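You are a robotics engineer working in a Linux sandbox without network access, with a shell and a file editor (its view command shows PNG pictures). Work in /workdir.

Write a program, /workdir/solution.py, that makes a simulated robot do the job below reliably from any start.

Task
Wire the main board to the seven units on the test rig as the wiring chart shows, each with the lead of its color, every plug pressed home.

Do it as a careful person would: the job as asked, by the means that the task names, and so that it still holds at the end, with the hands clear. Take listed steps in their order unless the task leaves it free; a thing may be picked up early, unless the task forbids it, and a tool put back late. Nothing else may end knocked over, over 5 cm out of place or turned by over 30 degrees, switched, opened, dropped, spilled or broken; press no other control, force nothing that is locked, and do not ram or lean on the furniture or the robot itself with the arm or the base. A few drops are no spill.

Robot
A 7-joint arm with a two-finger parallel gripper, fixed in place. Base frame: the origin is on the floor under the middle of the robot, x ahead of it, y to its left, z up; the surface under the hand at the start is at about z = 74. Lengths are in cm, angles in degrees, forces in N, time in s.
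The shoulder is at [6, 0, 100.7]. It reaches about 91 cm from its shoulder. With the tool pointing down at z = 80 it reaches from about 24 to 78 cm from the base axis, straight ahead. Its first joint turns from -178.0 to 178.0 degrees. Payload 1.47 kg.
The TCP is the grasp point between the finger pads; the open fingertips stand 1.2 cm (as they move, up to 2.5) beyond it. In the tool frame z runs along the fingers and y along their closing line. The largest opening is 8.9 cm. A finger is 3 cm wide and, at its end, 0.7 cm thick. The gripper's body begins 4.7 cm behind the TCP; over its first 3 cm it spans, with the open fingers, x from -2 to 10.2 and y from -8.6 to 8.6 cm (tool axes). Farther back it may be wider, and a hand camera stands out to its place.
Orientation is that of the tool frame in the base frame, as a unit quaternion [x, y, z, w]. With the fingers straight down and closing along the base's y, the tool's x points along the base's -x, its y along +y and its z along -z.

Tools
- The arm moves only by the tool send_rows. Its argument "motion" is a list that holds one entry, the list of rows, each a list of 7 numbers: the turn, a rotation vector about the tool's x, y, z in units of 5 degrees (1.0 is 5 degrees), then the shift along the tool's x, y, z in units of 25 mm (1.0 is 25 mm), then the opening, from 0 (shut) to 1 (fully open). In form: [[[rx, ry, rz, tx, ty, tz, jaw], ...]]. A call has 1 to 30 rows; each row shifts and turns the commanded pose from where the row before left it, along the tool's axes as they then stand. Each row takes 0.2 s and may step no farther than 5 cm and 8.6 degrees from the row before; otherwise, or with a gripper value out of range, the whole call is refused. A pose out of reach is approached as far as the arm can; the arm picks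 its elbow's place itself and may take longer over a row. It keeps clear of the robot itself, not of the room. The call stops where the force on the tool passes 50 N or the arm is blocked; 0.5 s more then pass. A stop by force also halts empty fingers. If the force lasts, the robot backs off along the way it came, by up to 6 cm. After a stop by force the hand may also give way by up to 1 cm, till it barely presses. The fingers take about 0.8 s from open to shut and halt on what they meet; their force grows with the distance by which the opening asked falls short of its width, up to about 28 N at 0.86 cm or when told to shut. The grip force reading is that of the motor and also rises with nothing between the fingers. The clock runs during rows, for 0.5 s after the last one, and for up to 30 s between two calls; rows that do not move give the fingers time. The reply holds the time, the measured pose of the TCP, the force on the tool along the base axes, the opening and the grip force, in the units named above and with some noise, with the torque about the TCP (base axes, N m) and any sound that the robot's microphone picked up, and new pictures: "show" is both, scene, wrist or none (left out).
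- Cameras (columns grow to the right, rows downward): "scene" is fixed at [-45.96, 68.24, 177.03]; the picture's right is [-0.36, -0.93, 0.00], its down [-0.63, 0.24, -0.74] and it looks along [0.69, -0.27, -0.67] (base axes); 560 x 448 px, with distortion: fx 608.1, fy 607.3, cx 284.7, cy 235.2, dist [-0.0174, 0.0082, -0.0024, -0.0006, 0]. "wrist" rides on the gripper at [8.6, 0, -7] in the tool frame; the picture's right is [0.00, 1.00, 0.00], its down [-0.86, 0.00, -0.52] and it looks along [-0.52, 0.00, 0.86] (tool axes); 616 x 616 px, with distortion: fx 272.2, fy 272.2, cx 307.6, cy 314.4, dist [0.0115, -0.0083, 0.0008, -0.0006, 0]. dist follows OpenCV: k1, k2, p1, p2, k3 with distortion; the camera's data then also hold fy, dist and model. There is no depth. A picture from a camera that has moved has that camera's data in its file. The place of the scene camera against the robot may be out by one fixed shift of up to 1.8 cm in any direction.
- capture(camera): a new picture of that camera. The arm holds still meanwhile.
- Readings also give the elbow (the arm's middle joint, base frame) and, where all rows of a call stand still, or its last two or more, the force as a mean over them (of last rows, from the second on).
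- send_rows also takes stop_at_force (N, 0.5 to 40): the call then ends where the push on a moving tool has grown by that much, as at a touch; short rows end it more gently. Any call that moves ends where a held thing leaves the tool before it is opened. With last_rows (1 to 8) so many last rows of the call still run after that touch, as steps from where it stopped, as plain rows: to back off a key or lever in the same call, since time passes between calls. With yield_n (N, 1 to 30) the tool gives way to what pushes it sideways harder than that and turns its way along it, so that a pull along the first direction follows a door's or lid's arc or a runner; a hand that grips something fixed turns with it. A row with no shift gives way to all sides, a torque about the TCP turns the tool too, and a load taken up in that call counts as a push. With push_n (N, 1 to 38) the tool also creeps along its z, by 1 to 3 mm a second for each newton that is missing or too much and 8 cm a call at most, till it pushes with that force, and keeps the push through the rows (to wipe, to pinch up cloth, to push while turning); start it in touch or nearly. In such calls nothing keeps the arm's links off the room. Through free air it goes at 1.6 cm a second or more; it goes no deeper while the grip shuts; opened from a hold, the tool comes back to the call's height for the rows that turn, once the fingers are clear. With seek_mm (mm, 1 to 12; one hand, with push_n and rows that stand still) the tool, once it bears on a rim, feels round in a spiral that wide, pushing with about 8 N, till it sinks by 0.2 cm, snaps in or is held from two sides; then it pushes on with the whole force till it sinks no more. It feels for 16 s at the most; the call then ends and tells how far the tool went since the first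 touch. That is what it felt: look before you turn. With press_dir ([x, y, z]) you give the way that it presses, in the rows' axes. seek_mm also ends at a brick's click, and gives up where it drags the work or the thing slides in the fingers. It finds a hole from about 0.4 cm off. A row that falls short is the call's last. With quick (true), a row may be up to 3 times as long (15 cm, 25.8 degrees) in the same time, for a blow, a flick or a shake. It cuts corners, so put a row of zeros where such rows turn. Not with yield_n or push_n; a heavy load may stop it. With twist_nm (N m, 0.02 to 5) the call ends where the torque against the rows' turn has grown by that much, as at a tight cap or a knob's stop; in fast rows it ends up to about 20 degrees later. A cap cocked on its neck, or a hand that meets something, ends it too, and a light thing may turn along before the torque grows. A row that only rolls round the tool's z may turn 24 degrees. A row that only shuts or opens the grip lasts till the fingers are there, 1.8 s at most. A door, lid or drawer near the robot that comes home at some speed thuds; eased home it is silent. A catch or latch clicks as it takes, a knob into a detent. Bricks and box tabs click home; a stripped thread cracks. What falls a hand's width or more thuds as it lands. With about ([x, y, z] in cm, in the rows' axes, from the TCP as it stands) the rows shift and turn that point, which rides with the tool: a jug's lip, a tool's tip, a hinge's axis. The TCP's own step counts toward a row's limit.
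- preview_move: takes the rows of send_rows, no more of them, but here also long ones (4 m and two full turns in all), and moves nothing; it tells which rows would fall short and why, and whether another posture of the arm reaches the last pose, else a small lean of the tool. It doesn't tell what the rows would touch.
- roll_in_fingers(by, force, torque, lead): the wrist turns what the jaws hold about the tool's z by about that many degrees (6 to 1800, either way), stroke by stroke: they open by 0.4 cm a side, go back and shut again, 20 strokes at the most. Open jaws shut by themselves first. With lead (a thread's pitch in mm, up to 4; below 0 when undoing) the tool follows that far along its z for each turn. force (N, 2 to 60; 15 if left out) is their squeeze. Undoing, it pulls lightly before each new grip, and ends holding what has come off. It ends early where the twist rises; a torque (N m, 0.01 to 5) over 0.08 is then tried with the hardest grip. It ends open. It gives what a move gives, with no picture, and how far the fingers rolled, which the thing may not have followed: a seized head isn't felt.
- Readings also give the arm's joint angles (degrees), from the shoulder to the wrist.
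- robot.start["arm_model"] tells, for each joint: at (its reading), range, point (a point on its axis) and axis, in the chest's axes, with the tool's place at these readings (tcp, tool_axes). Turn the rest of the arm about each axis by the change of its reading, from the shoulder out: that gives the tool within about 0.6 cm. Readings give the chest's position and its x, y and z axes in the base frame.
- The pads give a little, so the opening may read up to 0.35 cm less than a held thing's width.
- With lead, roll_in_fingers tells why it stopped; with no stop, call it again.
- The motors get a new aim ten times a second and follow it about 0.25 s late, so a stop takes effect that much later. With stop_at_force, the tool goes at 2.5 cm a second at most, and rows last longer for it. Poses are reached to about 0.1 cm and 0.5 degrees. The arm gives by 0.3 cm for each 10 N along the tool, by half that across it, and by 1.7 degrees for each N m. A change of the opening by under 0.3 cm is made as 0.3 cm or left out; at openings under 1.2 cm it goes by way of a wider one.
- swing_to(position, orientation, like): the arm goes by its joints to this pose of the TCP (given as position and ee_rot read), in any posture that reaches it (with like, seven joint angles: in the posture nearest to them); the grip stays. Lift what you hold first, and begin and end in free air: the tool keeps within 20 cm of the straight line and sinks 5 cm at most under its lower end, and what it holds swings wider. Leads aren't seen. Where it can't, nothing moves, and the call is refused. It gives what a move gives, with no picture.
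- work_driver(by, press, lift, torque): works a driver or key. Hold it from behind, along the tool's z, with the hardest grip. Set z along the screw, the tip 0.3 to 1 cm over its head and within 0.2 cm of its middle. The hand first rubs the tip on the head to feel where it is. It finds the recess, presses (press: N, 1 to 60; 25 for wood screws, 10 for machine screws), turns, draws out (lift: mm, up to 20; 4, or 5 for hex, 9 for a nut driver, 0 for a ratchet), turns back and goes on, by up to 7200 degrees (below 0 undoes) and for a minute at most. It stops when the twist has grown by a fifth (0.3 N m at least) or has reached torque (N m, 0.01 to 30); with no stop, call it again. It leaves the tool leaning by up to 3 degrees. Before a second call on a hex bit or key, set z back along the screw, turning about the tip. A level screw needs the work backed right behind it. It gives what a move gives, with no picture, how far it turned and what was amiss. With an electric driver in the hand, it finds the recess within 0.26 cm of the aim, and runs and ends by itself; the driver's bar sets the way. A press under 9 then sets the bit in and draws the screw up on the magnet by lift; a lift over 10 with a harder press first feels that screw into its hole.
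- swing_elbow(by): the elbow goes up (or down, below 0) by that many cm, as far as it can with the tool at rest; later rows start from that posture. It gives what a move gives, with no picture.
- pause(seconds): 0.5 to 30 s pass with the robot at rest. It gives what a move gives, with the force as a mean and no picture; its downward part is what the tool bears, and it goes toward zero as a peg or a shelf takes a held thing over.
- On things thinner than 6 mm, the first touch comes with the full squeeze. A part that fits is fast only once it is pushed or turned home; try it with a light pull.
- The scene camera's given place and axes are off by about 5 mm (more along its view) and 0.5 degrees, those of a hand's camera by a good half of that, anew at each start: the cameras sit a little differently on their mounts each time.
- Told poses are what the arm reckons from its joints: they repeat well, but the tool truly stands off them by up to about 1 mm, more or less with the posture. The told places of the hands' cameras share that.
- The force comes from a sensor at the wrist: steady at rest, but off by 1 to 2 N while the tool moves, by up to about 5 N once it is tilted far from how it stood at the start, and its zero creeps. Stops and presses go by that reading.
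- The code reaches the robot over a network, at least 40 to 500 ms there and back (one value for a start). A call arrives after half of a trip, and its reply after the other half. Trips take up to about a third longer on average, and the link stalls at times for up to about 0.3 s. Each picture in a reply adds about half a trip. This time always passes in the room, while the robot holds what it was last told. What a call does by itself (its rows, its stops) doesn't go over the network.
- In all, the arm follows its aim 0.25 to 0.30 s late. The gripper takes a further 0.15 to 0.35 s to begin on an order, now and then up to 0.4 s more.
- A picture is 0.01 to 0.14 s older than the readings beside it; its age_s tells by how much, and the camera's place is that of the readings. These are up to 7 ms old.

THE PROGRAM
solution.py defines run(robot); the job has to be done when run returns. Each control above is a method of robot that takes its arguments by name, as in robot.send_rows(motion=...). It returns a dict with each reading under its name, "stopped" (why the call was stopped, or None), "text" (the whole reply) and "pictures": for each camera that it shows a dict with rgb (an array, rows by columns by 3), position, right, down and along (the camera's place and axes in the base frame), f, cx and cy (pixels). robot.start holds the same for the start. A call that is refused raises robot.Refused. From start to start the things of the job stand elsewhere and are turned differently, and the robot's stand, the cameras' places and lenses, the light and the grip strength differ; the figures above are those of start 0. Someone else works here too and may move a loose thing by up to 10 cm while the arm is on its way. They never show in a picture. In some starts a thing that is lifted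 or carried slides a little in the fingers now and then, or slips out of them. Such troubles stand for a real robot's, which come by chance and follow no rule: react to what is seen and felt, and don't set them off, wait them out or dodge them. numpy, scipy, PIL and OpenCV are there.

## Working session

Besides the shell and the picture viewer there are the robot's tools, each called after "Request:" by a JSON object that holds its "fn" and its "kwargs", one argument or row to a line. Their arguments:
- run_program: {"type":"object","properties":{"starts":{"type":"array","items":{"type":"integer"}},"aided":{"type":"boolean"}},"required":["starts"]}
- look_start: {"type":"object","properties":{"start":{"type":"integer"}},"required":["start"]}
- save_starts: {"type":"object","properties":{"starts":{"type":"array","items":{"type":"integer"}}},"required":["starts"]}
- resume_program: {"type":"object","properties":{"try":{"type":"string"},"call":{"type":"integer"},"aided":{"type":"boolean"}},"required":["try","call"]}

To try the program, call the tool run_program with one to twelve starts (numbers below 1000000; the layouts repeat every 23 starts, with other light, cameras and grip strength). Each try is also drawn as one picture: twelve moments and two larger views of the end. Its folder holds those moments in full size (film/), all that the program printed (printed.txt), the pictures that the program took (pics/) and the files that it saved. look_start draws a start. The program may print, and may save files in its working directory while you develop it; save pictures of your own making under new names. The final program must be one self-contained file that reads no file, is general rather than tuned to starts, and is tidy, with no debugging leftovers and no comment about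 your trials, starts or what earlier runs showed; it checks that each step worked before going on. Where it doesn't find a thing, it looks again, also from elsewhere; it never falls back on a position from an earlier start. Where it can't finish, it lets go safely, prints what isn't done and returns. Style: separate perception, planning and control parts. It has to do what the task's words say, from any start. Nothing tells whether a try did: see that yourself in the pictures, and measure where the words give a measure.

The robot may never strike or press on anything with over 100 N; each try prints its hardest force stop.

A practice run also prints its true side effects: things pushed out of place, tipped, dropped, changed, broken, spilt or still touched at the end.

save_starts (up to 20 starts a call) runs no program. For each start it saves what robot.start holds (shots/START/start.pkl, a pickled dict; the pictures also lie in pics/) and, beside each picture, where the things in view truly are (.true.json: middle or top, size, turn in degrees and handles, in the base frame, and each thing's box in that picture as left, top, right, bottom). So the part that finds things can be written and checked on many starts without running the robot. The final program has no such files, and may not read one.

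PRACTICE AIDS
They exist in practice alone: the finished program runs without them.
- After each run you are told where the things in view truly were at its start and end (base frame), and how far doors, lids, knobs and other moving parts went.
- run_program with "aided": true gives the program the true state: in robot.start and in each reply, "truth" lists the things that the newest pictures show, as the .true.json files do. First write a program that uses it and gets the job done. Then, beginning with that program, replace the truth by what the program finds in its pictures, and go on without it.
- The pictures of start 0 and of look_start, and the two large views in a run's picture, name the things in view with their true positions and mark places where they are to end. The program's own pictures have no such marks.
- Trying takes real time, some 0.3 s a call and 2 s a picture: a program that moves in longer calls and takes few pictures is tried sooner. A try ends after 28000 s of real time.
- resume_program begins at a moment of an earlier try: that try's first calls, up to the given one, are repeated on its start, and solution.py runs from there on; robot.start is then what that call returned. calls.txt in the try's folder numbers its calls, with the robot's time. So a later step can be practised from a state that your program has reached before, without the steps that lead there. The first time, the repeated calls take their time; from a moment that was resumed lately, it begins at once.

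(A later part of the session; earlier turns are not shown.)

```bash
cd /workdir && cat src/e_job.py
```

```text
# ---------------------------------------------------------------- control: the job

# Places on the bench, in the rig's frame, over which loose leads are looked for.
SIDES, STRIP = ((-36, 6), (36, 6)), (0, -10)
SEARCH_SPOTS = SIDES + (STRIP, (-48, -8), (48, -8), (-44, 24), (44, 24))
# How a hand that has caught on a cord tries to get free: a heading in the rig's frame to step to, and a roll.
ESCAPES = ((-90, 0), (180, 0), (0, 35), (0, 0), (-90, -70), (180, 0), (-90, 35))
MOST_STEPS = 16
SWAY_TIME = 3.0     # seconds for a hanging lead to come to rest

Sighting = namedtuple("Sighting", "pose crowded")


class Record:
    """What is known of one lead."""

    def __init__(self):
        self.buried = 0.0       # how much of its cord lies under others
        self.steps = 0          # steps in all
        self.begin()

    def begin(self):
        """Starts afresh when one of its plugs has gone in or come out."""
        self.plugs = []         # sightings of its free plugs
        self.handled = None     # where the plug that was held last has been laid down
        self.tries = 0          # steps since then
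        self.laid = 0           # how many of these laid it down anew
        self.stuck = 0          # setbacks in a row


class Bench:
    """Looks at the bench and keeps what is known of it."""

    def __init__(self, arm, room):
        self.arm, self.room = arm, room
        self.rig, self.mount, self.gains, self.leads = None, None, 1.0, []
        self.seated = {}        # socket: the pose of the plug in it
        self.pops = 0           # how many of the pops that were heard are accounted for
        self.records = {colour: Record() for colour in (*HUES, "white")}

    def look(self):
        return View(self.arm.picture(), self.mount, self.rig, self.gains)

    def view(self, target, distance, side=90, tilt=-10, rolls=(0,)):
        """A picture of a place in the rig's frame, from about the direction asked for."""
        facing = heading(self.rig.R[:, 0]) + side
        self.arm.reach_any([gaze(self.rig.out(target), distance + back, facing + aside, tilt + lean, above=15, roll=roll)]
                           for back in (0, 5) for aside in (0, 25, -25) for lean in (0, -12, 12) for roll in rolls)
        return self.look()

    def find_rig(self, views):
        """Finds the rig and the chart roughly, in these views or else in new ones."""
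        for bearing in (0, 40, -40, None):
            self.rig, score = max([(locate_board(view)) for view in views] + [(None, 0)], key=lambda item: item[1])
            if score > 0.3:
                break
            if bearing is None:
                raise Setback("the main board was not found")
            self.arm.reach_any([[gaze(above(45 * level(bearing), 0), 48, bearing, -10)]])
            views = [View(self.arm.picture(camera)) for camera in ("wrist", "scene")]
        furnish(self.room, self.rig)
        chart, score = max((locate_chart(view, self.rig) for view in views), key=lambda item: item[1])
        if score > 0.65:
            put_chart(self.room, chart, 3.0)
        else:
            self.room.put("chart", self.rig.at([0, 14, 0]).turned([1, 0, 0], 60), [-32, 0, -12], [32, 34, 0])

    def survey(self, views, aside):
        """Measures the rig and the camera's mount, and reads the chart; `aside` shifts the viewpoints."""
        self.find_rig(views)
        top = self.view([aside, 3, 3.7], 24, tilt=-12 + aside)
        self.rig, score = align_row(top, self.rig)
        if score < 0.4:
            raise Setback("the board's sockets were not found")
        front = self.view([aside, 22, 13], 36 - abs(aside) / 2, tilt=-35)
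        sides = [self.view([0, 3, 3.7], 22, side + 3 * aside, 25) for side in (0, -90)]
        self.rig, self.mount, slots, agreeing = calibrate([top] + sides, self.rig)
        if agreeing < 3:
            raise Setback("the views of the sockets disagree")
        furnish(self.room, self.rig)
        front.camera, self.gains = front.told @ self.mount, colour_gains([top] + sides, self.rig)
        chart, score = locate_chart(front, self.rig)
        wiring, sureness = read_chart(front, chart, top, self.rig)
        if score < 0.55 or sureness < 0.2:
            raise Setback("the chart could not be read")
        put_chart(self.room, chart, 0.3)
        self.leads = [Lead(colour, FLAT_BODY if slots[board] + slots[COUNT + place] > 0 else ROUND_BODY, board, COUNT + place)
                      for board, (colour, place) in enumerate(wiring)]

    def in_the_open(self, place, view):
        """Whether a place is on the bench, off the rig, and not hidden from this view."""
        along, away, _ = self.rig.into(place)
        sight = place + np.linspace(0, 1, 40)[:, None] * (view.camera.p - place)
        return abs(along) < 64 and -26 < away < 42 and self.room.box_gap(sight).min() > 0

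    def ends(self, lead):
        """The sockets in which the lead's plugs are seated."""
        return [socket for socket in (lead.board, lead.unit) if socket in self.seated]

    def loose(self, but=None):
        return [lead for lead in self.leads if not self.ends(lead) and lead is not but]

    def scan(self, spot):
        """Updates what is known of the loose leads round a place on the bench."""
        view = self.view([*spot, 0], 39, tilt=-18)
        for lead in self.loose():
            record, others = self.records[lead.colour], self.loose(but=lead)
            seen = lying_plugs(view, lead, self.in_the_open)
            elsewhere = [plug for plug in record.plugs if np.linalg.norm(self.rig.into(plug.pose.p)[:2] - spot) > 22
                         and all(np.linalg.norm(plug.pose.p - pose.p) > 11 for pose in seen)]
            record.plugs = ([Sighting(pose, crowded(view, pose, others)) for pose in seen] + elsewhere)[:2]
            if len(seen) == 2:
                record.buried = buried_length(view, lead, seen, others)

    def search(self, lead):
        """Looks for a loose lead anew: where it was last seen, all over the bench, and on the rig."""
        record = self.records[lead.colour]
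        last = [self.rig.into(plug.pose.p)[:2] for plug in record.plugs]
        spots = sorted(SEARCH_SPOTS, key=lambda spot: np.linalg.norm(np.mean(last, axis=0) - spot) if last else spot != STRIP)
        record.plugs, record.buried = [], 0.0
        for count, spot in enumerate(dict.fromkeys([spots[0], STRIP] + spots)):
            with contextlib.suppress(Setback):
                self.scan(spot)
            if len(record.plugs) >= (1 if count else 2):
                return
        for along in (0, -14, 14):
            with contextlib.suppress(Setback):
                plug = self.inspect(lead, self.rig.out([along, 4, 3]), heading(-self.rig.R[:, 1]), lambda point: True)
                if plug is not None:
                    return record.plugs.append(Sighting(plug, False))
        raise Setback(f"the {lead.colour} lead was not found")

    def inspect(self, lead, place, side, allowed):
        """The exact pose of the lead's plug near a place, from two close views; None if there is none."""
        def possible(point, view):
            return allowed(point) and (on_rig(self.rig, point) or self.in_the_open(point, view))

        for _ in range(3):
            way = self.arm.reach_any(stereo_ways(place, side))
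            views = [self.look()]
            self.arm.move(way[1:])
            views.append(self.look())
            found = standing_plugs(views, lead, possible)
            if not found:
                side += 50
            elif np.linalg.norm(found[0].p - place) < 8:
                return found[0]
            else:
                place = found[0].p
        return None

    def loose_plug(self, lead, seen):
        """The exact pose of a loose lead's plug that was seen from afar; it may have been moved since."""
        side = heading(seen.R[:, 2]) + 30 * (self.records[lead.colour].tries % 3)
        plug = self.inspect(lead, seen.p, side, lambda point: np.linalg.norm(point - seen.p) < 12)
        if plug is None:
            raise Setback(f"the {lead.colour} plug is not where it was")
        return plug

    def free_plug(self, lead):
        """The exact pose of a half-connected lead's free plug, in front of the rig or on it; None if it isn't found."""
        record, anchor = self.records[lead.colour], self.seated[self.ends(lead)[0]]
        along = self.rig.into(anchor.p)[0]
        outward = np.sign(anchor.R[:, 0] @ self.rig.R[:, 0] + 0.3 * np.sign(along + 1))
        spots = [(along - 14 * outward, -13, 1), (along + 12 * outward, -13, 1), (along - 9, 3, 3), (along + 9, 3, 3)]
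        for place in [plug.pose.p for plug in record.plugs[:1]] + list(self.rig.out(spots)):
            with contextlib.suppress(Setback):
                plug = self.inspect(lead, place, heading(place - anchor.p) + 40 * (record.tries % 3),
                                    lambda point: 2.5 < np.linalg.norm(point - anchor.p) < 32)
                if plug is not None:
                    record.plugs = [Sighting(plug, False)]
                    return plug
        record.plugs = []
        return None

    def clutter(self, lead, free):
        """The room in detail round a free plug: with other leads' loose plugs and, if it stands on end, its cord's arch."""
        room = in_detail(self.room, self.rig)
        for socket in self.ends(lead) if dip_of(free) > 53 else ():
            room.put("arch", Pose(free.p, axes(UP, self.seated[socket].p - free.p)), [7, -4, 0], [14, 4, 10])
        for other in self.loose(but=lead):
            for index, plug in enumerate(self.records[other.colour].plugs):
                put_plug(room, (other.colour, index), other, plug.pose)
        return room

    def tail(self, lead, plug):
        """Where a loose lead's other plug is."""
        others = [other.pose.p for other in self.records[lead.colour].plugs if np.linalg.norm(other.pose.p - plug.p) > 11]
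        return others[0] if others else plug.out([0, 0, -28])

    def enter(self, lead, socket, plug):
        self.seated[socket] = plug
        put_plug(self.room, socket, lead, plug)
        if len(self.ends(lead)) == 2:
            put_arch(self.arm.planner.arches, self.rig, lead)
        self.records[lead.colour].begin()

    def refine(self, seat, plug):
        """A held plug that is home shows how far the rig's frame is off along the fingers' closing line."""
        self.rig = self.rig.moved(0.6 * np.clip(seat.into(plug.out(PIN_TIP))[1], -0.4, 0.4) * seat.R[:, 1])
        furnish(self.room, self.rig)

    def strike(self, lead, socket):
        del self.seated[socket], self.room.boxes[socket]
        self.records[lead.colour].begin()

    def unexplained_pops(self):
        return self.arm.sounds.count("pop") - self.pops

    def check(self):
        """Looks at the seated plugs and strikes off those that have come out, at least as many as were heard to."""
        views = []
        for along, distance, tilt in ((-12, 26, -12), (0, 26, -12), (12, 26, -12), (8, 27, -42), (-8, 27, -42)):
            with contextlib.suppress(Setback):
                views.append(self.view([along, 3.5, 4], distance, tilt=tilt, rolls=(0, 90, -90)))
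        if len(views) < 2:
            raise Setback("the plugs could not be checked")
        mouths = [(index, slot) for view in views for index, _, slot in spot_mouths(view, self.rig, 0.2)]
        scores = sorted(((presence(views, lead, socket, self.seated[socket], mouths), socket, lead)
                         for lead in self.leads for socket in self.ends(lead)), key=lambda item: item[0])
        for rank, (score, socket, lead) in enumerate(scores):
            if score < -0.2 or rank < self.unexplained_pops():
                self.strike(lead, socket)
        self.pops += self.unexplained_pops()


class Hand:
    """Takes, carries, plugs in and lets go of one plug at a time."""

    def __init__(self, arm, bench):
        self.arm, self.bench = arm, bench
        self.grip = None        # while a plug is in the fingers
        self.trail = []         # the tool's poses since it took the plug off the bench

    def plans(self, lead, plug, manner, ways_for):
        """Grips on a plug, each with a whole tool path that the arm can follow, the safest first."""
        candidates = grips(lead, plug, manner, self.bench.clutter(lead, plug))[:10]
        for reserve, grip in itertools.product((1.5, 0.4), candidates):
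            tool = grip.plug @ grip.hold
            if not len(self.arm.planner.starts(self.arm.q, [tool.moved(8 * UP), tool], reserve)):
                continue
            for way in itertools.islice(ways_for(grip), 5):
                path = [tool.moved(8 * UP), tool] + tool_path(grip, way)
                if len(self.arm.planner.starts(self.arm.q, [raised(tool)] + path, reserve)):
                    yield grip, path, reserve

    def take(self, lead, plug, manner, ways_for):
        """Takes a free plug in a grip and posture that suit one of the ways; tells whether there are any."""
        for grip, path, reserve in itertools.islice(self.plans(lead, plug, manner, ways_for), 4):
            self.arm.opening = grip.opening
            if self.arm.reach(path, reserve):
                self.grasp(lead, grip)
                return True
        return False

    def grasp(self, lead, grip):
        """Closes in on a free plug, following it if it has shifted, and shuts the fingers on it."""
        def followed():
            seen = follow_plug(self.bench.look(), lead, grip.plug, grip.width)
            if on_rig(self.bench.rig, grip.plug.p):
                return grip
            if seen is None:
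                raise Setback(f"the {lead.colour} plug is not where it was")
            return grip._replace(plug=seen)

        self.arm.move([(grip.plug @ grip.hold).moved(2.4 * UP)], step=2.0)
        grip = followed()
        if self.arm.feel(grip.plug @ grip.hold, 0.5, 8):
            raise Setback(f"something is in the way of the {lead.colour} plug")
        grip = followed()
        offset = (grip.plug @ grip.hold).inverse() @ self.arm.pose
        if np.linalg.norm(offset.p) > 0.2 or angle_between(offset.R, np.eye(3)) > 6:
            self.arm.move([grip.plug @ grip.hold])
        self.arm.jaws(0)
        self.confirm(lead, grip, 0.22)
        self.trail = [self.arm.pose]

    def take_seated(self, lead, socket, ways_for):
        """Takes hold of a plug in its socket, in a grip and posture that suit one of the ways."""
        for grip in seated_grips(self.bench.rig, lead, socket, self.bench.room):
            tool, self.arm.opening = grip.plug @ grip.hold, grip.opening
            if any(self.arm.reach([tool.at([0, 0, -6]), tool] + tool_path(grip, way)) for way in ways_for(grip)):
                if self.arm.feel(tool, 0.5, 8):
                    self.draw_back()
                    self.arm.rise()
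                    continue
                self.arm.clasp(grip.width)
                return self.confirm(lead, grip, 0.7)
        raise Setback(f"the arm finds no grip on the seated {lead.colour} plug")

    def confirm(self, lead, grip, tolerance):
        """Makes sure that the fingers have shut on the plug as meant."""
        if not -0.17 < self.arm.width - grip.width < tolerance:
            raise Setback(f"the fingers did not close squarely on the {lead.colour} plug")
        self.grip = squared(grip, self.arm.pose)

    def carry(self, ways):
        """Takes the held plug along a way that the arm can follow, to just over its end, and returns that end."""
        ways = list(ways)
        for reserve, way in itertools.product((0.0, -1.5), ways):
            path = tool_path(self.grip, way)
            if self.arm.can_follow(path, reserve):
                poses = subdivide(self.arm.pose, path[:len(way) - 1], 2.2, 7.0)
                hanging = max((count for count, pose in enumerate(poses, 1)
                               if (pose @ self.grip.hold.inverse()).p[2] > BENCH_Z + HANG_HEIGHT - 0.5), default=0)
                try:
                    if hanging:
                        self.arm.move(poses[:hanging])
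                        self.arm.wait(SWAY_TIME)
                    self.arm.move(poses[hanging:])
                finally:
                    if self.trail:
                        self.trail += poses[:np.argmin([apart(pose, self.arm.pose) for pose in poses]) + 1]
                if not self.holding():
                    raise Setback("the plug slipped from the fingers")
                return way[-1]
        raise Setback("the arm finds no way on with the plug")

    def holding(self):
        return self.grip is not None and self.arm.width > self.grip.width - 0.25

    def peck(self, seat, tool):
        """Tries the held plug's pin on the socket till it sinks in; tells whether it snapped home."""
        tip, clear = self.grip.hold.into(PIN_TIP), UP * (self.arm.pose.p[2] - tool.p[2])
        rocks = rocking(seat, self.grip, self.bench.room)
        for offset in pecks():
            aim = tool.moved(seat.R[:, :2] @ offset)
            self.arm.move([self.arm.pose.moved(UP * (aim.p + clear - self.arm.pose.p)), aim.moved(clear)])
            heard = len(self.arm.sounds)
            sunk = self.arm.press(tip, aim.out(tip), seat.R[:, 0], rocks)
            if "snap" in self.arm.sounds[heard:] or (sunk > 0.3 and self.holding()):
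                return "snap" in self.arm.sounds[heard:]
            if not self.holding():
                break
        raise Setback("the plug did not go into its socket")

    def insert(self, seat):
        """Puts the held plug into its socket, till it is heard to snap home.

        One that is in but not home is drawn out again, and its pin sweeps away any cord that lies under it."""
        arm, tool, room = self.arm, pressing_pose(seat, self.grip), in_detail(self.bench.room, self.bench.rig)
        over = tool.moved(UP * (PIN_LENGTH + 1.0))
        for again in (False, True, True):
            if again:
                arm.move([arm.pose.moved(UP * (over.p - arm.pose.p)), over], step=0.4)
            else:
                arm.move([*winding(seat, self.grip, room, np.linspace(8.0, 2.0, 21)), over], step=2.5)
            arm.feel(tool.moved(UP * 0.3), 0.16, 3)
            touch = max(arm.pose.p[2] - tool.p[2], PIN_LENGTH - 0.1)
            arm.move([tool.moved(UP * (touch + 0.3))])
            if again:
                arm.move([*winding(seat, self.grip, room, touch + np.r_[np.full(9, 0.22), np.linspace(0.5, 1.5, 8)]),
                          tool.moved(UP * (touch + 0.3))], step=1.0)
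            if self.peck(seat, tool):
                return
        raise Setback("the plug did not go home")

    def let_go(self):
        """Leaves a plug that stands upright."""
        self.arm.jaws(self.arm.width + 0.8)
        self.grip, self.trail = None, []
        self.draw_back()
        self.arm.rise()

    def among_cords(self):
        tool = self.arm.pose
        return bool(self.bench.seated) and on_rig(self.bench.rig, tool.p) and tool.p[2] < BENCH_Z + 14 and tool.R[2, 2] < -0.6

    def draw_back(self, height=CORD_HEIGHT):
        """Draws the hand out from among the cords. Where it catches on one, it eases off and steps aside."""
        arm = self.arm
        arm.move([arm.pose.at([0, 0, -4])], step=1.5)
        lowest = arm.pose.p[2]
        for side, roll in ESCAPES:
            if not arm.feel(withdrawal(arm.pose, height)[0], 0.3, 3.5):
                break
            aside = self.bench.rig.R @ level(side)
            arm.move([arm.pose.at([0, 0, np.clip(arm.pose.p[2] - lowest, 0.5, 3)])], step=1.0)
            if arm.feel(arm.pose.moved(4 * aside).turned(UP, roll), 0.3, 3.5):
                arm.move([arm.pose.moved(-0.8 * aside)])

    def set_down(self, tool):
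        """Lowers the held plug onto the bench, lets go and lifts the hand."""
        self.arm.feel(tool, 0.5, 4)
        self.arm.jaws(self.arm.width + 1.6)
        self.grip, self.trail = None, []
        self.arm.move([self.arm.pose.moved(3 * UP), raised(self.arm.pose.moved(3 * UP))], step=3.0)

    def recover(self):
        """After a setback: a held plug goes back where it came from, and the hand goes up."""
        with contextlib.suppress(Setback):
            if self.holding() and self.trail:
                if len(self.trail) > 1:
                    self.arm.move([self.arm.pose.moved(2 * UP)], step=1.0)
                    if self.among_cords():
                        self.draw_back(min(CORD_HEIGHT, self.trail[-1].p[2] - BENCH_Z))
                    self.arm.move(self.trail[:0:-1])
                return self.set_down(self.trail[0])
        with contextlib.suppress(Setback):
            if self.holding() and self.arm.pose.p[2] > BENCH_Z + 10:
                self.arm.feel(Pose(above(self.arm.pose.p, 3), self.arm.pose.R), 0.5, 4)
        with contextlib.suppress(Setback):
            if self.arm.opening < self.arm.width:
                self.arm.jaws(max(self.arm.width + 1.0, 2.4))
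            self.grip, self.trail = None, []
            self.arm.move([self.arm.pose.moved(1.5 * UP)], step=1.0)
            if self.among_cords():
                self.draw_back()
            self.arm.rise()


class Job:
    """Surveys the rig and connects the leads one by one."""

    def __init__(self, robot):
        self.start_views = [View(picture) for picture in robot.start["pictures"].values()]
        self.room = Room()
        self.arm = Arm(robot, self.room)
        self.bench = Bench(self.arm, self.room)
        self.hand = Hand(self.arm, self.bench)

    def plug_in(self, lead, socket, ways_for):
        grip = self.hand.grip
        if grip.width > 1.5 and self.arm.width > grip.width + 0.08:
            raise Setback(f"the flat {lead.colour} plug sits askew in the fingers")
        seat = self.hand.carry(ways_for(grip))
        self.hand.insert(seat)
        self.bench.refine(seat, self.arm.pose @ grip.hold.inverse())
        self.bench.enter(lead, socket, seat)
        self.hand.let_go()

    def lay_down(self, lead, ways_for):
        """Lays the held plug down in front of the rig, from where it is easy to take."""
        record, end = self.bench.records[lead.colour], self.hand.carry(ways_for(self.hand.grip))
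        self.hand.set_down(end @ self.hand.grip.hold)
        record.plugs, record.handled, record.laid = [Sighting(end, False)], end.p, record.laid + 1

    def connect_board(self, lead):
        """Plugs a loose lead into the board, or lays it out first where neither plug can go there directly."""
        bench, record = self.bench, self.bench.records[lead.colour]
        if record.tries or not record.plugs:
            bench.search(lead)

        def lifted(grip):
            return hoist(bench.rig, grip.plug, bench.tail(lead, grip.plug))

        def to_board(grip):
            return ways_to_board(bench.rig, lead, grip, lifted(grip), self.room, record.laid < 2)

        def to_bench(grip):
            return ways_to_bench(bench.rig, lead, grip, lifted(grip))

        def drawback(plug):
            """A cord keeps a curl behind the plug that it has hung from, so that plug should not become its tail."""
            return -plug.R[:, 2] @ plug.p if record.handled is None else np.linalg.norm(plug.p - record.handled)

        rounds = (record.tries - bool(record.laid)) // 2
        plugs = sorted(record.plugs, key=lambda plug: (plug.crowded, (-1) ** rounds * drawback(plug.pose)))
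        options = [(plug, to_plug_in(plug.pose, record.stuck), to_board) for plug in plugs
                   if (plug.crowded and not record.laid) == (record.stuck % 3 == 2)]
        options += [(plug, to_carry(plug.crowded), to_bench) for plug in plugs]
        for plug, manner, ways_for in options:
            if any(self.hand.plans(lead, plug.pose, manner, ways_for)):
                if self.hand.take(lead, bench.loose_plug(lead, plug.pose), manner, ways_for):
                    return self.plug_in(lead, lead.board, to_board) if ways_for is to_board else self.lay_down(lead, to_bench)
        raise Setback(f"no plug of the {lead.colour} lead can be taken")

    def connect_other_end(self, lead, anchor):
        """Takes a half-connected lead's free plug to its socket, or else to a better place, or else starts over."""
        bench, record = self.bench, self.bench.records[lead.colour]
        socket = lead.board + lead.unit - anchor

        def across(grip):
            return ways_across(bench.rig, lead, grip, anchor, socket, self.room, record.laid < 3)

        def aside(grip):
            return ways_aside(bench.rig, lead, grip, anchor)

        plug = bench.free_plug(lead) if record.tries % 10 < 9 else None
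        if plug is not None:
            if record.stuck % 3 < 2 and self.hand.take(lead, plug, to_plug_in(plug, record.stuck), across):
                return self.plug_in(lead, socket, across)
            if self.hand.take(lead, plug, to_carry(record.tries % 2), aside):
                return self.lay_down(lead, aside)
        if record.stuck < 2 and record.tries < 9:
            raise Setback(f"the free {lead.colour} plug cannot be taken")
        self.start_over(lead, anchor)

    def start_over(self, lead, socket):
        """Pulls a half-connected lead out again and lays it out in front of the rig."""
        def to_bench(grip):
            return ways_to_bench(self.bench.rig, lead, grip, hoist(self.bench.rig, grip.plug, grip.plug.p))

        self.hand.take_seated(lead, socket, to_bench)
        self.bench.strike(lead, socket)
        self.bench.pops += 1
        self.lay_down(lead, to_bench)

    def next_lead(self):
        """A half-connected lead comes first. The hand needs free sockets on the outer side of a flat plug, so these
        go next, from the middle of the board's row to one end and then to the other. The round ones fill the row up."""
        bench = self.bench

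        def order(lead):
            record, offset = bench.records[lead.colour], lead.board - COUNT // 2
            in_front = any(abs(bench.rig.into(plug.pose.p)[0]) < 17 for plug in record.plugs)
            hindered = record.buried > 0.25 or all(plug.crowded for plug in record.plugs)
            flat = lead.body is FLAT_BODY
            return (not bench.ends(lead), record.tries // 6, not flat, flat and offset < 0,
                    abs(offset) if flat else 0 if in_front else 1 + abs(offset) + 0.8 * hindered)

        return min((lead for lead in self.unfinished() if bench.records[lead.colour].steps < MOST_STEPS),
                   key=order, default=None)

    def unfinished(self):
        return [lead for lead in self.bench.leads if len(self.bench.ends(lead)) < 2]

    @contextlib.contextmanager
    def attempt(self, subject):
        """Runs a step; after a setback the hand lets go safely."""
        try:
            yield
        except (Setback, np.linalg.LinAlgError) as setback:
            print(f"{subject}: {setback}")
            self.hand.recover()

    def connect_all(self):
        bench, stale = self.bench, set(SIDES)
        while (lead := self.next_lead()) is not None:
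            record, ends = bench.records[lead.colour], bench.ends(lead)
            if stale and not ends:
                with self.attempt("bench"):
                    bench.scan(stale.pop())
                continue
            places = [bench.rig.into(plug.pose.p)[0] for plug in record.plugs] if not ends else []
            stale |= {side for side in SIDES if any(abs(along - side[0]) < 18 for along in places)}
            laid = record.laid
            with self.attempt(f"{lead.colour} lead"):
                self.connect_other_end(lead, ends[0]) if ends else self.connect_board(lead)
            record.steps += 1
            if ends == bench.ends(lead):
                record.tries += 1
                record.stuck = record.stuck + 1 if record.laid == laid else 0
            if bench.unexplained_pops() > 0:
                with self.attempt("check"):
                    bench.check()

    def work(self):
        for aside in (0, 5, -5, 9):
            with self.attempt("rig"):
                self.bench.survey(self.start_views if aside in (0, 5) else [], aside)
                break
        else:
            return print("Not done: no lead is connected.")
        for _ in range(3):
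            self.connect_all()
            with self.attempt("check"):
                self.bench.check()
                if self.next_lead() is None:
                    break
        for lead in self.unfinished():
            print(f"Not done: the {lead.colour} lead from J{lead.board + 1}.")


def run(robot):
    Job(robot).work()
```

```bash
cd /workdir && (python tmp/fake.py 17 19 22 15 > tmp/new_c.txt 2>&1 &) ; cat src/c_plan.py; cat src/d_arm.py
```

```text
# ---------------------------------------------------------------- planning: looks, grips and ways

CAMERA = np.array([8.6, 0.0, -7.0])     # the hand camera's place in the tool frame
CAMERA_DIP = 31.1                       # the angle between its view and the fingers
CORD_HEIGHT = 19.0                      # from this height on the fingers are clear of the cords' arches
TRAVEL_HEIGHT = 27.0                    # the tool crosses the bench this high
HANG_HEIGHT = 30.0                      # a plug held this high lifts the lead's other plug off the bench
PIN_TIP = (ROUND_BODY[2] + PIN_LENGTH) * UP

# `plug` is the plug's pose with its x toward the camera, and `hold` the tool's pose in that frame.
Grip = namedtuple("Grip", "plug hold width opening")
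# How far the tool may lean from square to a plug and be set back toward its cord; how high it stays over the bench.
Manner = namedtuple("Manner", "leans backs floor")


def gaze(target, distance, side, tilt, slant=0.0, above=10.0, roll=0.0):
    """The tool pose from which the camera sees the target `above` degrees over the picture's middle.

    The camera is on the hand's `side` (a heading) and stands `tilt` degrees out that way from the target's
    vertical, and `slant` degrees across; `roll` turns the hand about the line of sight."""
    def leaning(degrees):
        return -UP * np.cos(np.radians(degrees)) - level(side) * np.sin(np.radians(degrees))

    R = axes(leaning(tilt + above - CAMERA_DIP), level(side))
    swing = Pose(target, turn(level(side), slant) @ turn(leaning(tilt), roll))
    return swing @ Pose(-distance * leaning(tilt) - R @ CAMERA, R)


def overreach(tool):
    """The level shift by which the wrist is farther from the shoulder than a slightly bent arm reaches."""
    wrist = tool.out(HAND[0, :3]) - SHOULDER
    reach = 61 + 7 * np.linalg.norm(np.cross(unit(wrist), tool.R[:, 2]))
    return unit(wrist * [1, 1, 0]) * max(np.hypot(*wrist[:2]) - np.sqrt(max(reach ** 2 - wrist[2] ** 2, 0)), 0)


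def drawn_in(tool):
    """A pose high over the bench, brought within reach."""
    return tool.moved(-overreach(tool)) if tool.p[2] > BENCH_Z + CORD_HEIGHT + 3 else tool


def raised(tool):
    return drawn_in(tool.moved(UP * max(BENCH_Z + TRAVEL_HEIGHT - tool.p[2], 0)))


def stereo_ways(target, side):
    """Pairs of tool poses that see the target from two directions, the handiest first."""
    for distance, aside in itertools.product((21, 28, 35), (0, 40, -40, 90, -90, 180)):
        for tilt, slants in itertools.product((-12, 10, -30), ((-22, 22), (-40, 0), (40, 0))):
            yield [gaze(target, distance, side + aside, tilt, slant) for slant in slants]


def hold(depth, lean):
    """The tool in the frame of a plug `depth` thick: it leans back over the cord, fingers behind the front face."""
    R = turn([0, 1, 0], lean - 90)
    corner = np.array([0.22 - depth / 2, 0, ROUND_BODY[2] - 0.25 - FINGER_WIDTH * np.cos(np.radians(lean))])
    return Pose(corner + FINGER_WIDTH / 2 * R[:, 0] - FINGER_REACH * R[:, 2], R)


def grips(lead, plug, manner, room):
    """The grips on a plug for which the hand has room, the best first."""
    (leans, backs, floor), found = manner, []
    for back, quarter, twist, (rank, lean) in itertools.product(backs, range(4), (0, 12, -12, 25, -25), enumerate(leans)):
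        depth, width = 2 * np.roll(lead.body[:2], quarter)
        frame = plug.turned(UP, 90 * quarter + twist)
        relative = hold(depth, lean).moved(-back * UP)
        slope = abs(frame.R[2, 1])
        if (frame @ relative).R[2, 2] > -0.25 or slope > 0.6 or frame.R[2, 0] < -0.3:
            continue
        for play, least in itertools.product((1.6, 0.9, 0.5), (-0.5, 0.0, 0.3)):
            tips = (frame @ relative).out([[x, y * (width + play + 1.4) / 2, FINGER_REACH] for x in (-1.5, 1.5) for y in (-1, 1)])
            lift = max((BENCH_Z + floor - tips[:, 2].min()) / max(frame.R[2, 0], 0.4), least)
            grip = Grip(frame, relative.moved([lift, 0, 0]), width, width + play)
            tool = frame @ grip.hold
            if lift < floor + 0.25 and np.linalg.norm(overreach(tool)) < 4.5 and room.hand_gap(tool, grip.opening) > 0.05:
                found.append((0.3 * rank + abs(twist) / 10 + max(lift, 4 * lift) + 2 * slope + 1.6 - play + back, grip))
                break
    return [grip for _, grip in sorted(found, key=lambda item: item[0])]


def squared(grip, tool):
    """The grip as it stands once the fingers have shut at this pose, centring the plug and squaring it up."""
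    plug = tool.inverse() @ grip.plug
    along = unit(plug.R[:, 2] * [1, 0, 1])
    plug = Pose(plug.p * [1, 0, 1], axes(along, np.cross([0, 1, 0], along)))
    return grip._replace(plug=tool @ plug, hold=plug.inverse())


def to_plug_in(plug, kinked):
    """How to take a plug that is to be pushed in. The hand must clear a reared plug's cord, or one that is `kinked`."""
    best = 68 if dip_of(plug) < 3 and not kinked else np.clip(48 + dip_of(plug) / 2, 53, 68)
    return Manner([lean for lean in best + np.array([0, -6, 6, -12, -18, 12]) if 46 < lean < 75], (0,), 0.17)


def to_carry(over_cords):
    """How to take a plug that is only carried, with the fingers clear of a cord beside it if need be."""
    return Manner((20, 0, 40, 60, 70), (0, 0.7, 1.3), 0.55 if over_cords else 0.17)


def overhangs(rig, socket, tool, room):
    """Whether the hand would lean over the plug in the next socket, or its camera come down close upon a plug."""
    camera = tool.out(CAMERA)
    side = unit(rig.into(camera)[:2] - SOCKETS[socket, :2])[0]
    beside = socket + int(np.sign(side))
    return (abs(side) > 0.6 and beside in room.boxes and beside // COUNT == socket // COUNT) or room.plugs().box_gap(camera) < 2.3


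def seats(rig, socket, lead, grip, sides, room, careful):
    """The plug's poses in a socket for which the hand has room, with the camera toward each of `sides`."""
    for side in sides:
        if lead.body is FLAT_BODY and side % 180 != (0 if grip.width > 1.5 else 90):
            continue
        seat = rig @ Pose(SOCKETS[socket] + UP * lead.body[2], plug_axes(side, 90))
        if not (careful and overhangs(rig, socket, seat @ grip.hold, room)) and all(
                room.hand_gap(seat @ grip.hold, grip.width + play) > 0.05 for play in (0, 0.8)):
            yield seat


def seated_grips(rig, lead, socket, room):
    """The grips on a plug that stands in its socket, from the front if possible."""
    others = Room({name: box for name, box in room.boxes.items() if name != socket})
    for side, lean in itertools.product((-90, -60, -120, 0, 180, 90), (50, 58, 66) if socket < COUNT else (68, 62, 74)):
        depth, width = 2 * np.roll(lead.body[:2], 1 if side % 180 else 0)
        grip = Grip(None, hold(depth, lean).moved(-0.2 * UP), width, 2.7)
        for seat in seats(rig, socket, lead, grip, [side], others, True):
            yield grip._replace(plug=seat)


def attitude(plug):
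    """The heading toward which a plug tips, and how far it dips."""
    yaw = heading(plug.R[:, 1]) + 90
    return yaw, float(np.degrees(np.arctan2(-plug.R[2, 2], plug.R[:, 2] @ level(yaw))))


def upright(plug):
    return plug.R[2, 2] < -0.75


def sweep(stops):
    """Plug poses through stops given as position, heading and dip, which all change evenly."""
    poses = [Pose(stops[0][0], plug_axes(*stops[0][1:]))]
    for first, second in zip(stops, stops[1:]):
        count = int(np.ceil((abs(second[1] - first[1]) + abs(second[2] - first[2]) + 1) / 35))
        for share in np.arange(1, count + 1) / count:
            place, yaw, dip = (a + share * (b - a) for a, b in zip(first, second))
            poses.append(Pose(place, plug_axes(yaw, dip)))
    return poses


def turns(start, goal):
    """The goal heading as reached from the start by the short and, unless it is far, by the long way round."""
    short = wrap(goal - start)
    return [start + short] + ([start + short - np.sign(short) * 360] if abs(short) > 90 else [])


def above(place, height):
    return np.r_[place[:2], BENCH_Z + height]


def hoist(rig, plug, tail):
    """Stops that lift a plug till its lead hangs free, without dragging its `tail` far, and take it to the front."""
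    yaw, dip = attitude(plug)
    over = plug.p + 0.55 * (tail - plug.p)
    along, away, _ = rig.into(over)
    if on_rig(rig, tail):
        height, route = HANG_HEIGHT + 8, [(along, -14)]
    else:
        along = np.sign(along) * max(abs(along), 31)
        height, route = HANG_HEIGHT, [(along, away), (np.sign(along) * 29, -12)] if away > -7 else []
    return ([(plug.p + 5 * UP, yaw, dip), (above(over, height - 5), yaw, 25), (above(over, height), yaw, 25)]
            + [(rig.out([*place, height]), yaw, 25) for place in route])


def laying_ways(rig, first_stops, outward, landing, last_stops):
    """Ways that set a hanging lead's free plug down at `landing` and draw the cord out toward `outward`."""
    yaw, place = first_stops[-1][1], rig.out([*landing, 0]) + 7 * outward * rig.R[:, 0]
    for drawing in turns(yaw, heading(outward * rig.R[:, 0])):
        yield sweep(first_stops + [(above(place, HANG_HEIGHT), drawing, 25), (above(place, HANG_HEIGHT - 7), drawing, 25)]
                    + last_stops(drawing))


def outer_side(lead):
    """The direction from the middle of the board's row toward the lead's socket."""
    return 1 if lead.board >= COUNT // 2 else -1


def ways_to_board(rig, lead, grip, first_stops, room, careful):
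    """Ways into the board's socket that leave the other plug lying in front of the rig."""
    along, outer = SOCKETS[lead.board, 0], outer_side(lead)
    either = abs(along) < (1 if careful else 8)
    for swing, outward in itertools.product((0, 30, 60, 90), (outer, -outer) if either else (outer,)):
        for seat in seats(rig, lead.board, lead, grip, [-90 + outward * (90 - swing)], room, careful):
            def last_stops(drawing):
                yaw = drawing + wrap(attitude(seat)[0] - drawing + outward) - outward
                return [(rig.out([along - 3 * outward, -9, 17]), (drawing + yaw) / 2, 55), (seat.p + 7 * UP, yaw, 90)]

            for way in laying_ways(rig, first_stops, outward, (along - 18 * outward, -16.5), last_stops):
                yield way + [seat]


def lying(rig, lead, grip, place):
    """The middle of the held plug just before it lies on the bench at a place in the rig's frame."""
    return rig.out([*place, lead.body[:2].sum() - grip.width / 2 + 0.15])


def ways_to_bench(rig, lead, grip, first_stops):
    """Ways that lay the whole lead out along the free strip in front of the rig."""
    for outward in (outer_side(lead), -outer_side(lead)):
        end = lying(rig, lead, grip, (13 * outward, -13.5))
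        yield from laying_ways(rig, first_stops, outward, (-19 * outward, -12),
                               lambda drawing: [(end + 4 * UP, drawing, 0), (end, drawing, 0)])


def ways_aside(rig, lead, grip, anchor):
    """Ways that lay the free plug of a lead that is seated in `anchor` on another part of the strip."""
    yaw, dip = attitude(grip.plug)
    start, base = grip.plug.p, SOCKETS[anchor]
    places = [(base[0] + across, -14 + base[1] / 3) for across in (-15, 15, -7, 7)]
    for end in sorted((lying(rig, lead, grip, place) for place in places if abs(place[0]) < 21),
                      key=lambda end: abs(np.linalg.norm(end - start) - 14)):
        goal = yaw + wrap(heading(end - rig.out(base)) - yaw)
        height = 17 if on_rig(rig, start) else 6
        yield sweep([(above(start, height), yaw, dip), (above(end, height), goal, 15), (end + 2 * UP, goal, 0), (end, goal, 0)])


def ways_across(rig, lead, grip, anchor, socket, room, careful):
    """Ways that take the free plug of a lead that is seated in `anchor` into its other socket.

    A hand that has to lean back toward the anchor passes behind it, lest the cord loop round the fingers."""
    yaw, dip = attitude(grip.plug)
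    toward = np.sign(SOCKETS[socket, 0] - SOCKETS[anchor, 0]) or 1
    for swing in (0, 30, -30, 60, 90, -60, -90, 180):
        for seat in seats(rig, socket, lead, grip, [-90 + toward * swing], room, careful):
            middle = (grip.plug.p + rig.out(SOCKETS[anchor]) + seat.p) / 3
            first = 0.6 * grip.plug.p + 0.4 * middle
            if swing == -90:
                first, middle = rig.out(SOCKETS[anchor] + [[-8 * toward, -8, 0], [-4 * toward, 6, 0]])
            for goal in turns(yaw, attitude(seat)[0]):
                yield sweep([(grip.plug.p + 4 * UP, yaw, dip), (above(first, 14), yaw + 0.15 * (goal - yaw), max(dip, 40)),
                             (above(middle, 19), yaw + 0.7 * (goal - yaw), 80), (above(seat.p, 17), goal, 90)]) + [seat]


def pressing_pose(seat, grip, rock=0.0):
    """The tool's pose for the push: the plug tips back a little, which sets the gripped patch right over its pin."""
    return seat.at(PIN_TIP).turned([0, 1, 0], 3 + rock).at(-PIN_TIP) @ grip.hold


def rocking(seat, grip, room):
    """The turns by which a plug that sticks is rocked about its pin, without the hand coming down on other plugs."""
    angles = [angle for angle in (-4, -8, -12, -16, -8, -2, 3, 8, 0)
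              if angle >= 0 or room.plugs().hand_gap(pressing_pose(seat, grip, angle)) > -0.3]
    return [step for step in np.diff(angles, prepend=0) if step]


def winding(seat, grip, room, heights):
    """Tool poses that wind a held plug down over its seat, eight to a turn and as wide as there is room.

    A cord that crosses over the socket then slips off the plug's face instead of being pinched under it."""
    def gap(plug):
        return min(room.hand_gap(plug @ grip.hold, grip.width), room.gap(plug.p) - 1.1)

    for index, height in enumerate(heights):
        centre = seat.moved(UP * height)
        least = min(gap(centre) - 0.02, 0.25)
        wider = (centre.moved(share * min(1.0 + height / 5, 1.8) * level(45 * index)) for share in (1, 0.7, 0.4, 0))
        yield next(plug for plug in wider if gap(plug) >= least) @ grip.hold


def pecks():
    """Offsets along the plug's x and y at which its pin is tried on a socket, the likeliest first."""
    spots = [(0.2 * (along + across % 2 / 2), 0.17 * across) for along in range(-3, 4) for across in range(-2, 3)]
    return sorted(spots, key=lambda spot: np.hypot(spot[0], 1.3 * spot[1]))[:23]


def withdrawal(tool, height=CORD_HEIGHT):
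    """Back along the fingers from a plug that has been let go, till they are out of the cords, and up."""
    clear = tool.at([0, 0, -np.clip((BENCH_Z + height - tool.p[2]) / max(-tool.R[2, 2], 0.1), 0.3, 15)])
    return [clear, raised(clear)]


def tool_path(grip, way):
    """The tool's poses for taking the plug along its way and leaving it at the end."""
    path = [drawn_in(pose @ grip.hold) for pose in way]
    return path + (withdrawal(path[-1]) if upright(way[-1]) else [raised(path[-1])])


def furnish(room, rig):
    """Enters the rig and the wall behind it."""
    room.put("plate", rig, [-22.6, -7.1, 0], [22.6, 14.1, 0.85])
    room.put("board", rig, [-14.1, -6.4, 0], [14.1, 2.5, 2.9])
    room.put("board sockets", rig, [-12.1, -1.3, 0], [12.1, 1.3, 3.8])
    room.put("units", rig, [-22.4, 3.5, 0], [22.4, 13.5, 3.45])
    room.put("motors", rig, [-21.5, 8.9, 0], [21.5, 13.5, 5.0])
    room.put("wall", rig, [-120, 44, 0], [120, 70, 120])


def in_detail(room, rig):
    """The room with the rig's parts entered one by one, for fingers that reach in among them."""
    parts = Room({name: box for name, box in room.boxes.items() if name not in ("board sockets", "units", "motors")})
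    parts.put("board", rig, [-14.1, -6.4, 0], [14.1, 2.3, 1.85])
    parts.put("labels", rig, [-22.4, 3.5, 0], [22.4, 5.4, 3.45])
    for along in (-6.2, 6.2):
        parts.put(("capacitors", along), rig, [along - 1.1, -5.4, 0], [along + 1.1, -4.4, 2.9])
    for socket, place in enumerate(SOCKETS):
        top = rig.at(place)
        parts.put(("socket", socket), top, [-1.3, -1.3, -3], [1.3, 1.3, 0])
        if socket >= COUNT:
            parts.put(("unit", socket), top, [-2.1, 1.8, -3], [2.1, 6.2, 0])
        if socket in room.boxes:
            parts.put(("cord", socket), top, [-0.9, -0.9, 3.3], [0.9, 0.9, 5.1])
    return parts


def put_chart(room, chart, doubt):
    room.put("chart", chart, [-21.3 - doubt, 0, -4], [21.3 + doubt, 30.3 + doubt, 0.3 + doubt])
    room.put("chart stand", Pose(chart.p, axes(UP, chart.R[:, 0])), [-21.3, 0, 0], [21.3, 24, 1])
    room.put("chart back", Pose(chart.p, axes(UP, chart.R[:, 0])), [-21.3, 12, 0], [21.3, 24, 22])


def put_arch(room, rig, lead):
    ends = SOCKETS[[lead.board, lead.unit], 0]
    room.put(lead.colour, rig, [ends.min() - 5, -4, 0], [ends.max() + 5, 14, CORD_HEIGHT])


def put_plug(room, name, lead, plug):
    room.put(name, plug, -lead.body - BOOT_LENGTH * UP, lead.body + PIN_LENGTH * UP)


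# ---------------------------------------------------------------- control: the arm


class Setback(Exception):
    """A step did not go as planned; the caller looks again and retries."""


class Arm:
    """Sends moves to the robot and keeps its latest readings."""

    FULL_OPENING = 8.9
    # Pushes in N: a pin that has not begun to sink has missed; a plug is home; no push is harder.
    TRIAL_PUSH, HOME_PUSH, HARDEST_PUSH = 16.0, 20.0, 30.0

    def __init__(self, robot, room):
        self.robot = robot
        self.planner = Planner(Kinematics(robot.start), room)
        self.opening = robot.start["width"]
        self.sounds = ""
        self.note(robot.start)

    def note(self, reply):
        self.pose = Pose(np.array(reply["position"], float), Rotation.from_quat(reply["ee_rot"]).as_matrix())
        self.q = np.array(reply["joint angles"], float)
        self.width = reply["width"]
        self.sounds += str(reply.get("heard") or "")
        return reply

    def motion(self, steps):
        """The rows for steps that are each given in the tool's frame."""
        jaw = float(np.clip(self.opening / self.FULL_OPENING, 0, 1))
        return [[[*(np.degrees(rotvec(step.R)) / 5).tolist(), *(step.p / 2.5).tolist(), jaw] for step in steps]]

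    def steps(self, poses):
        return [first.inverse() @ second for first, second in zip([self.pose] + poses, poses)]

    def send(self, steps, **options):
        """Runs one call; returns its reply. Only a touch that was asked for may end it early."""
        reply = self.note(self.robot.send_rows(motion=self.motion(steps), **options))
        if reply["stopped"] and not options:
            raise Setback(f"the arm was stopped: {reply['stopped']}")
        return reply

    def move(self, waypoints, step=4.5):
        """Goes through the waypoints in straight lines."""
        poses = subdivide(self.pose, waypoints, step, 8.0)
        for first in range(0, len(poses), 30):
            part = poses[first:first + 30]
            reply = self.send(self.steps(part))
            if apart(self.pose, part[-1]) > (0.3 if "out of reach" in reply["text"] else 2.5):
                raise Setback("the arm fell short of its aim")

    def feel(self, goal, step, force):
        """Goes slowly toward a pose till the tool touches something; tells whether it did."""
        poses = subdivide(self.pose, [goal], step, 4.0)
        return any(self.send(self.steps(poses[first:first + 30]), stop_at_force=force)["stopped"]
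                   for first in range(0, len(poses), 30))

    def can_follow(self, waypoints, reserve=0.0):
        """Whether the arm gets along the waypoints as it stands, by the planner's and by the robot's own reckoning."""
        return (self.planner.follow(self.q[None], self.pose, waypoints)[0] >= reserve
                and "would fall short" not in self.robot.preview_move(motion=self.motion(self.steps(waypoints[:30])))["text"])

    def nudge(self, shift, rock=0.0):
        """Shifts the commanded pose, which differs from the true one under load, and turns it about the tool's y.

        Returns the force felt then."""
        reply = self.send([Pose(self.pose.R.T @ shift, turn([0, 1, 0], rock))] + [STILL] * 3)
        return np.array(reply.get("mean force", reply["ft_force"]), float)

    def wait(self, seconds):
        self.note(self.robot.pause(seconds=seconds))

    def jaws(self, opening):
        self.opening = opening
        self.send([STILL] * 2)

    def clasp(self, width):
        """Shuts the fingers little by little on something that is fixed, while the hand gives way to it."""
        rest = self.nudge(np.zeros(3))
        for self.opening in (*np.arange(self.width - 0.35, width - 0.7, -0.35), 0):
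            reply = self.send([STILL] * 4, yield_n=3)
            if reply["stopped"] or np.linalg.norm(reply["ft_force"] - rest) > 15:
                raise Setback("something is in the way of the fingers")

    def picture(self, camera="wrist"):
        reply = self.robot.capture(camera=camera)
        self.sounds += str(reply.get("heard") or "")
        return reply["pictures"][camera]

    def press(self, tip, aim, toward, rocks):
        """Pushes a held plug's pin (`tip`, in the tool frame) down toward `aim`, step by step, and eases off again.

        Sideways forces are given way to, except along `toward` until the pin is in, since the plug could buckle in
        the fingers that way. A plug that sticks is turned by the `rocks`, and a pin that misses its socket is not
        pushed hard. Returns how far it sank after the first touch."""
        start, commanded, force = self.pose.p, np.zeros(3), np.zeros(3)
        rest, heard, touch, sunk, rocks = self.nudge(np.zeros(3)), len(self.sounds), None, 0.0, list(rocks)
        while commanded[2] > -4 and self.pose.out(tip)[2] > aim[2] - 0.6:
            home = "snap" in self.sounds[heard:]
            if force[2] >= (self.HOME_PUSH if home else self.HARDEST_PUSH if sunk > 0.07 else self.TRIAL_PUSH):
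                break
            rock = rocks.pop(0) if rocks and force[2] > self.HOME_PUSH else 0.0
            step = 0.02 * force * [1, 1, 0] - (self.pose.R @ (turn([0, 1, 0], rock) @ tip - tip) if rock else 0.25 * UP)
            if sunk < 0.3 and not home:
                step -= toward * (toward @ (0.02 * force + 0.8 * (self.pose.out(tip) - aim)))
            commanded += step
            force = self.nudge(step, rock) - rest
            if touch is None and force[2] > 2.5:
                touch = self.pose.out(tip)[2]
            sunk = 0.0 if touch is None else touch - self.pose.out(tip)[2]
        beyond = self.pose.out(tip)[2] < aim[2] - 0.22
        self.nudge(self.pose.p - start - commanded)
        if beyond and "snap" not in self.sounds[heard:]:
            raise Setback("the plug has given way in the fingers")
        return sunk

    def rise(self):
        """Goes up to the height for travel; a stretched arm draws in on the way."""
        top, inward = raised(self.pose), -6 * unit(self.pose.p * [1, 1, 0])
        if top.p[2] > self.pose.p[2] + 1:
            self.move([top if self.planner.follow(self.q[None], self.pose, [top])[0] > -2 else top.moved(inward)])

    def swing(self, posture):
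        position, R = self.planner.kinematics.forward(posture[None])[:2]
        reply = self.note(self.robot.swing_to(position=position[0].tolist(), like=posture.tolist(),
                                              orientation=Rotation.from_matrix(R[0]).as_quat().tolist()))
        if reply["stopped"]:
            raise Setback(f"the arm was stopped: {reply['stopped']}")

    def reach(self, way, reserve=0.5):
        """Brings the tool to a way's first pose, in a posture that suits the rest; tells whether there is one."""
        turning, onward = angle_between(way[0].R, self.pose.R), way[1:] + [raised(way[-1])]
        near = np.linalg.norm(way[0].p - self.pose.p) < 16 and turning < 70
        lead_in = [way[0]] if near else [raised(self.pose), raised(way[0]), way[0]]
        if turning < 110 and self.planner.spares_cords(self.pose, lead_in) and self.can_follow(lead_in + onward, 2.0):
            self.move(lead_in)
            return True
        for posture in self.planner.starts(self.q, [raised(way[0]), way[0]] + onward, reserve)[:4]:
            self.rise()
            try:
                stops = self.planner.swings(self.q, posture)
                for stop in stops:
                    self.swing(stop)
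            except self.robot.Refused:
                continue
            if stops and self.can_follow([way[0]] + onward):
                self.move([way[0]])
                return True
        return False

    def reach_any(self, ways):
        """Goes to the start of the first of these ways that is clear and that the arm can follow, and returns it."""
        for way in ways:
            if min(room.hand_gap(pose, 3.0) for pose in way for room in (self.planner.room, self.planner.arches)) > 2:
                if self.reach(way):
                    return way
        raise Setback("the arm finds no pose from which to look")
```

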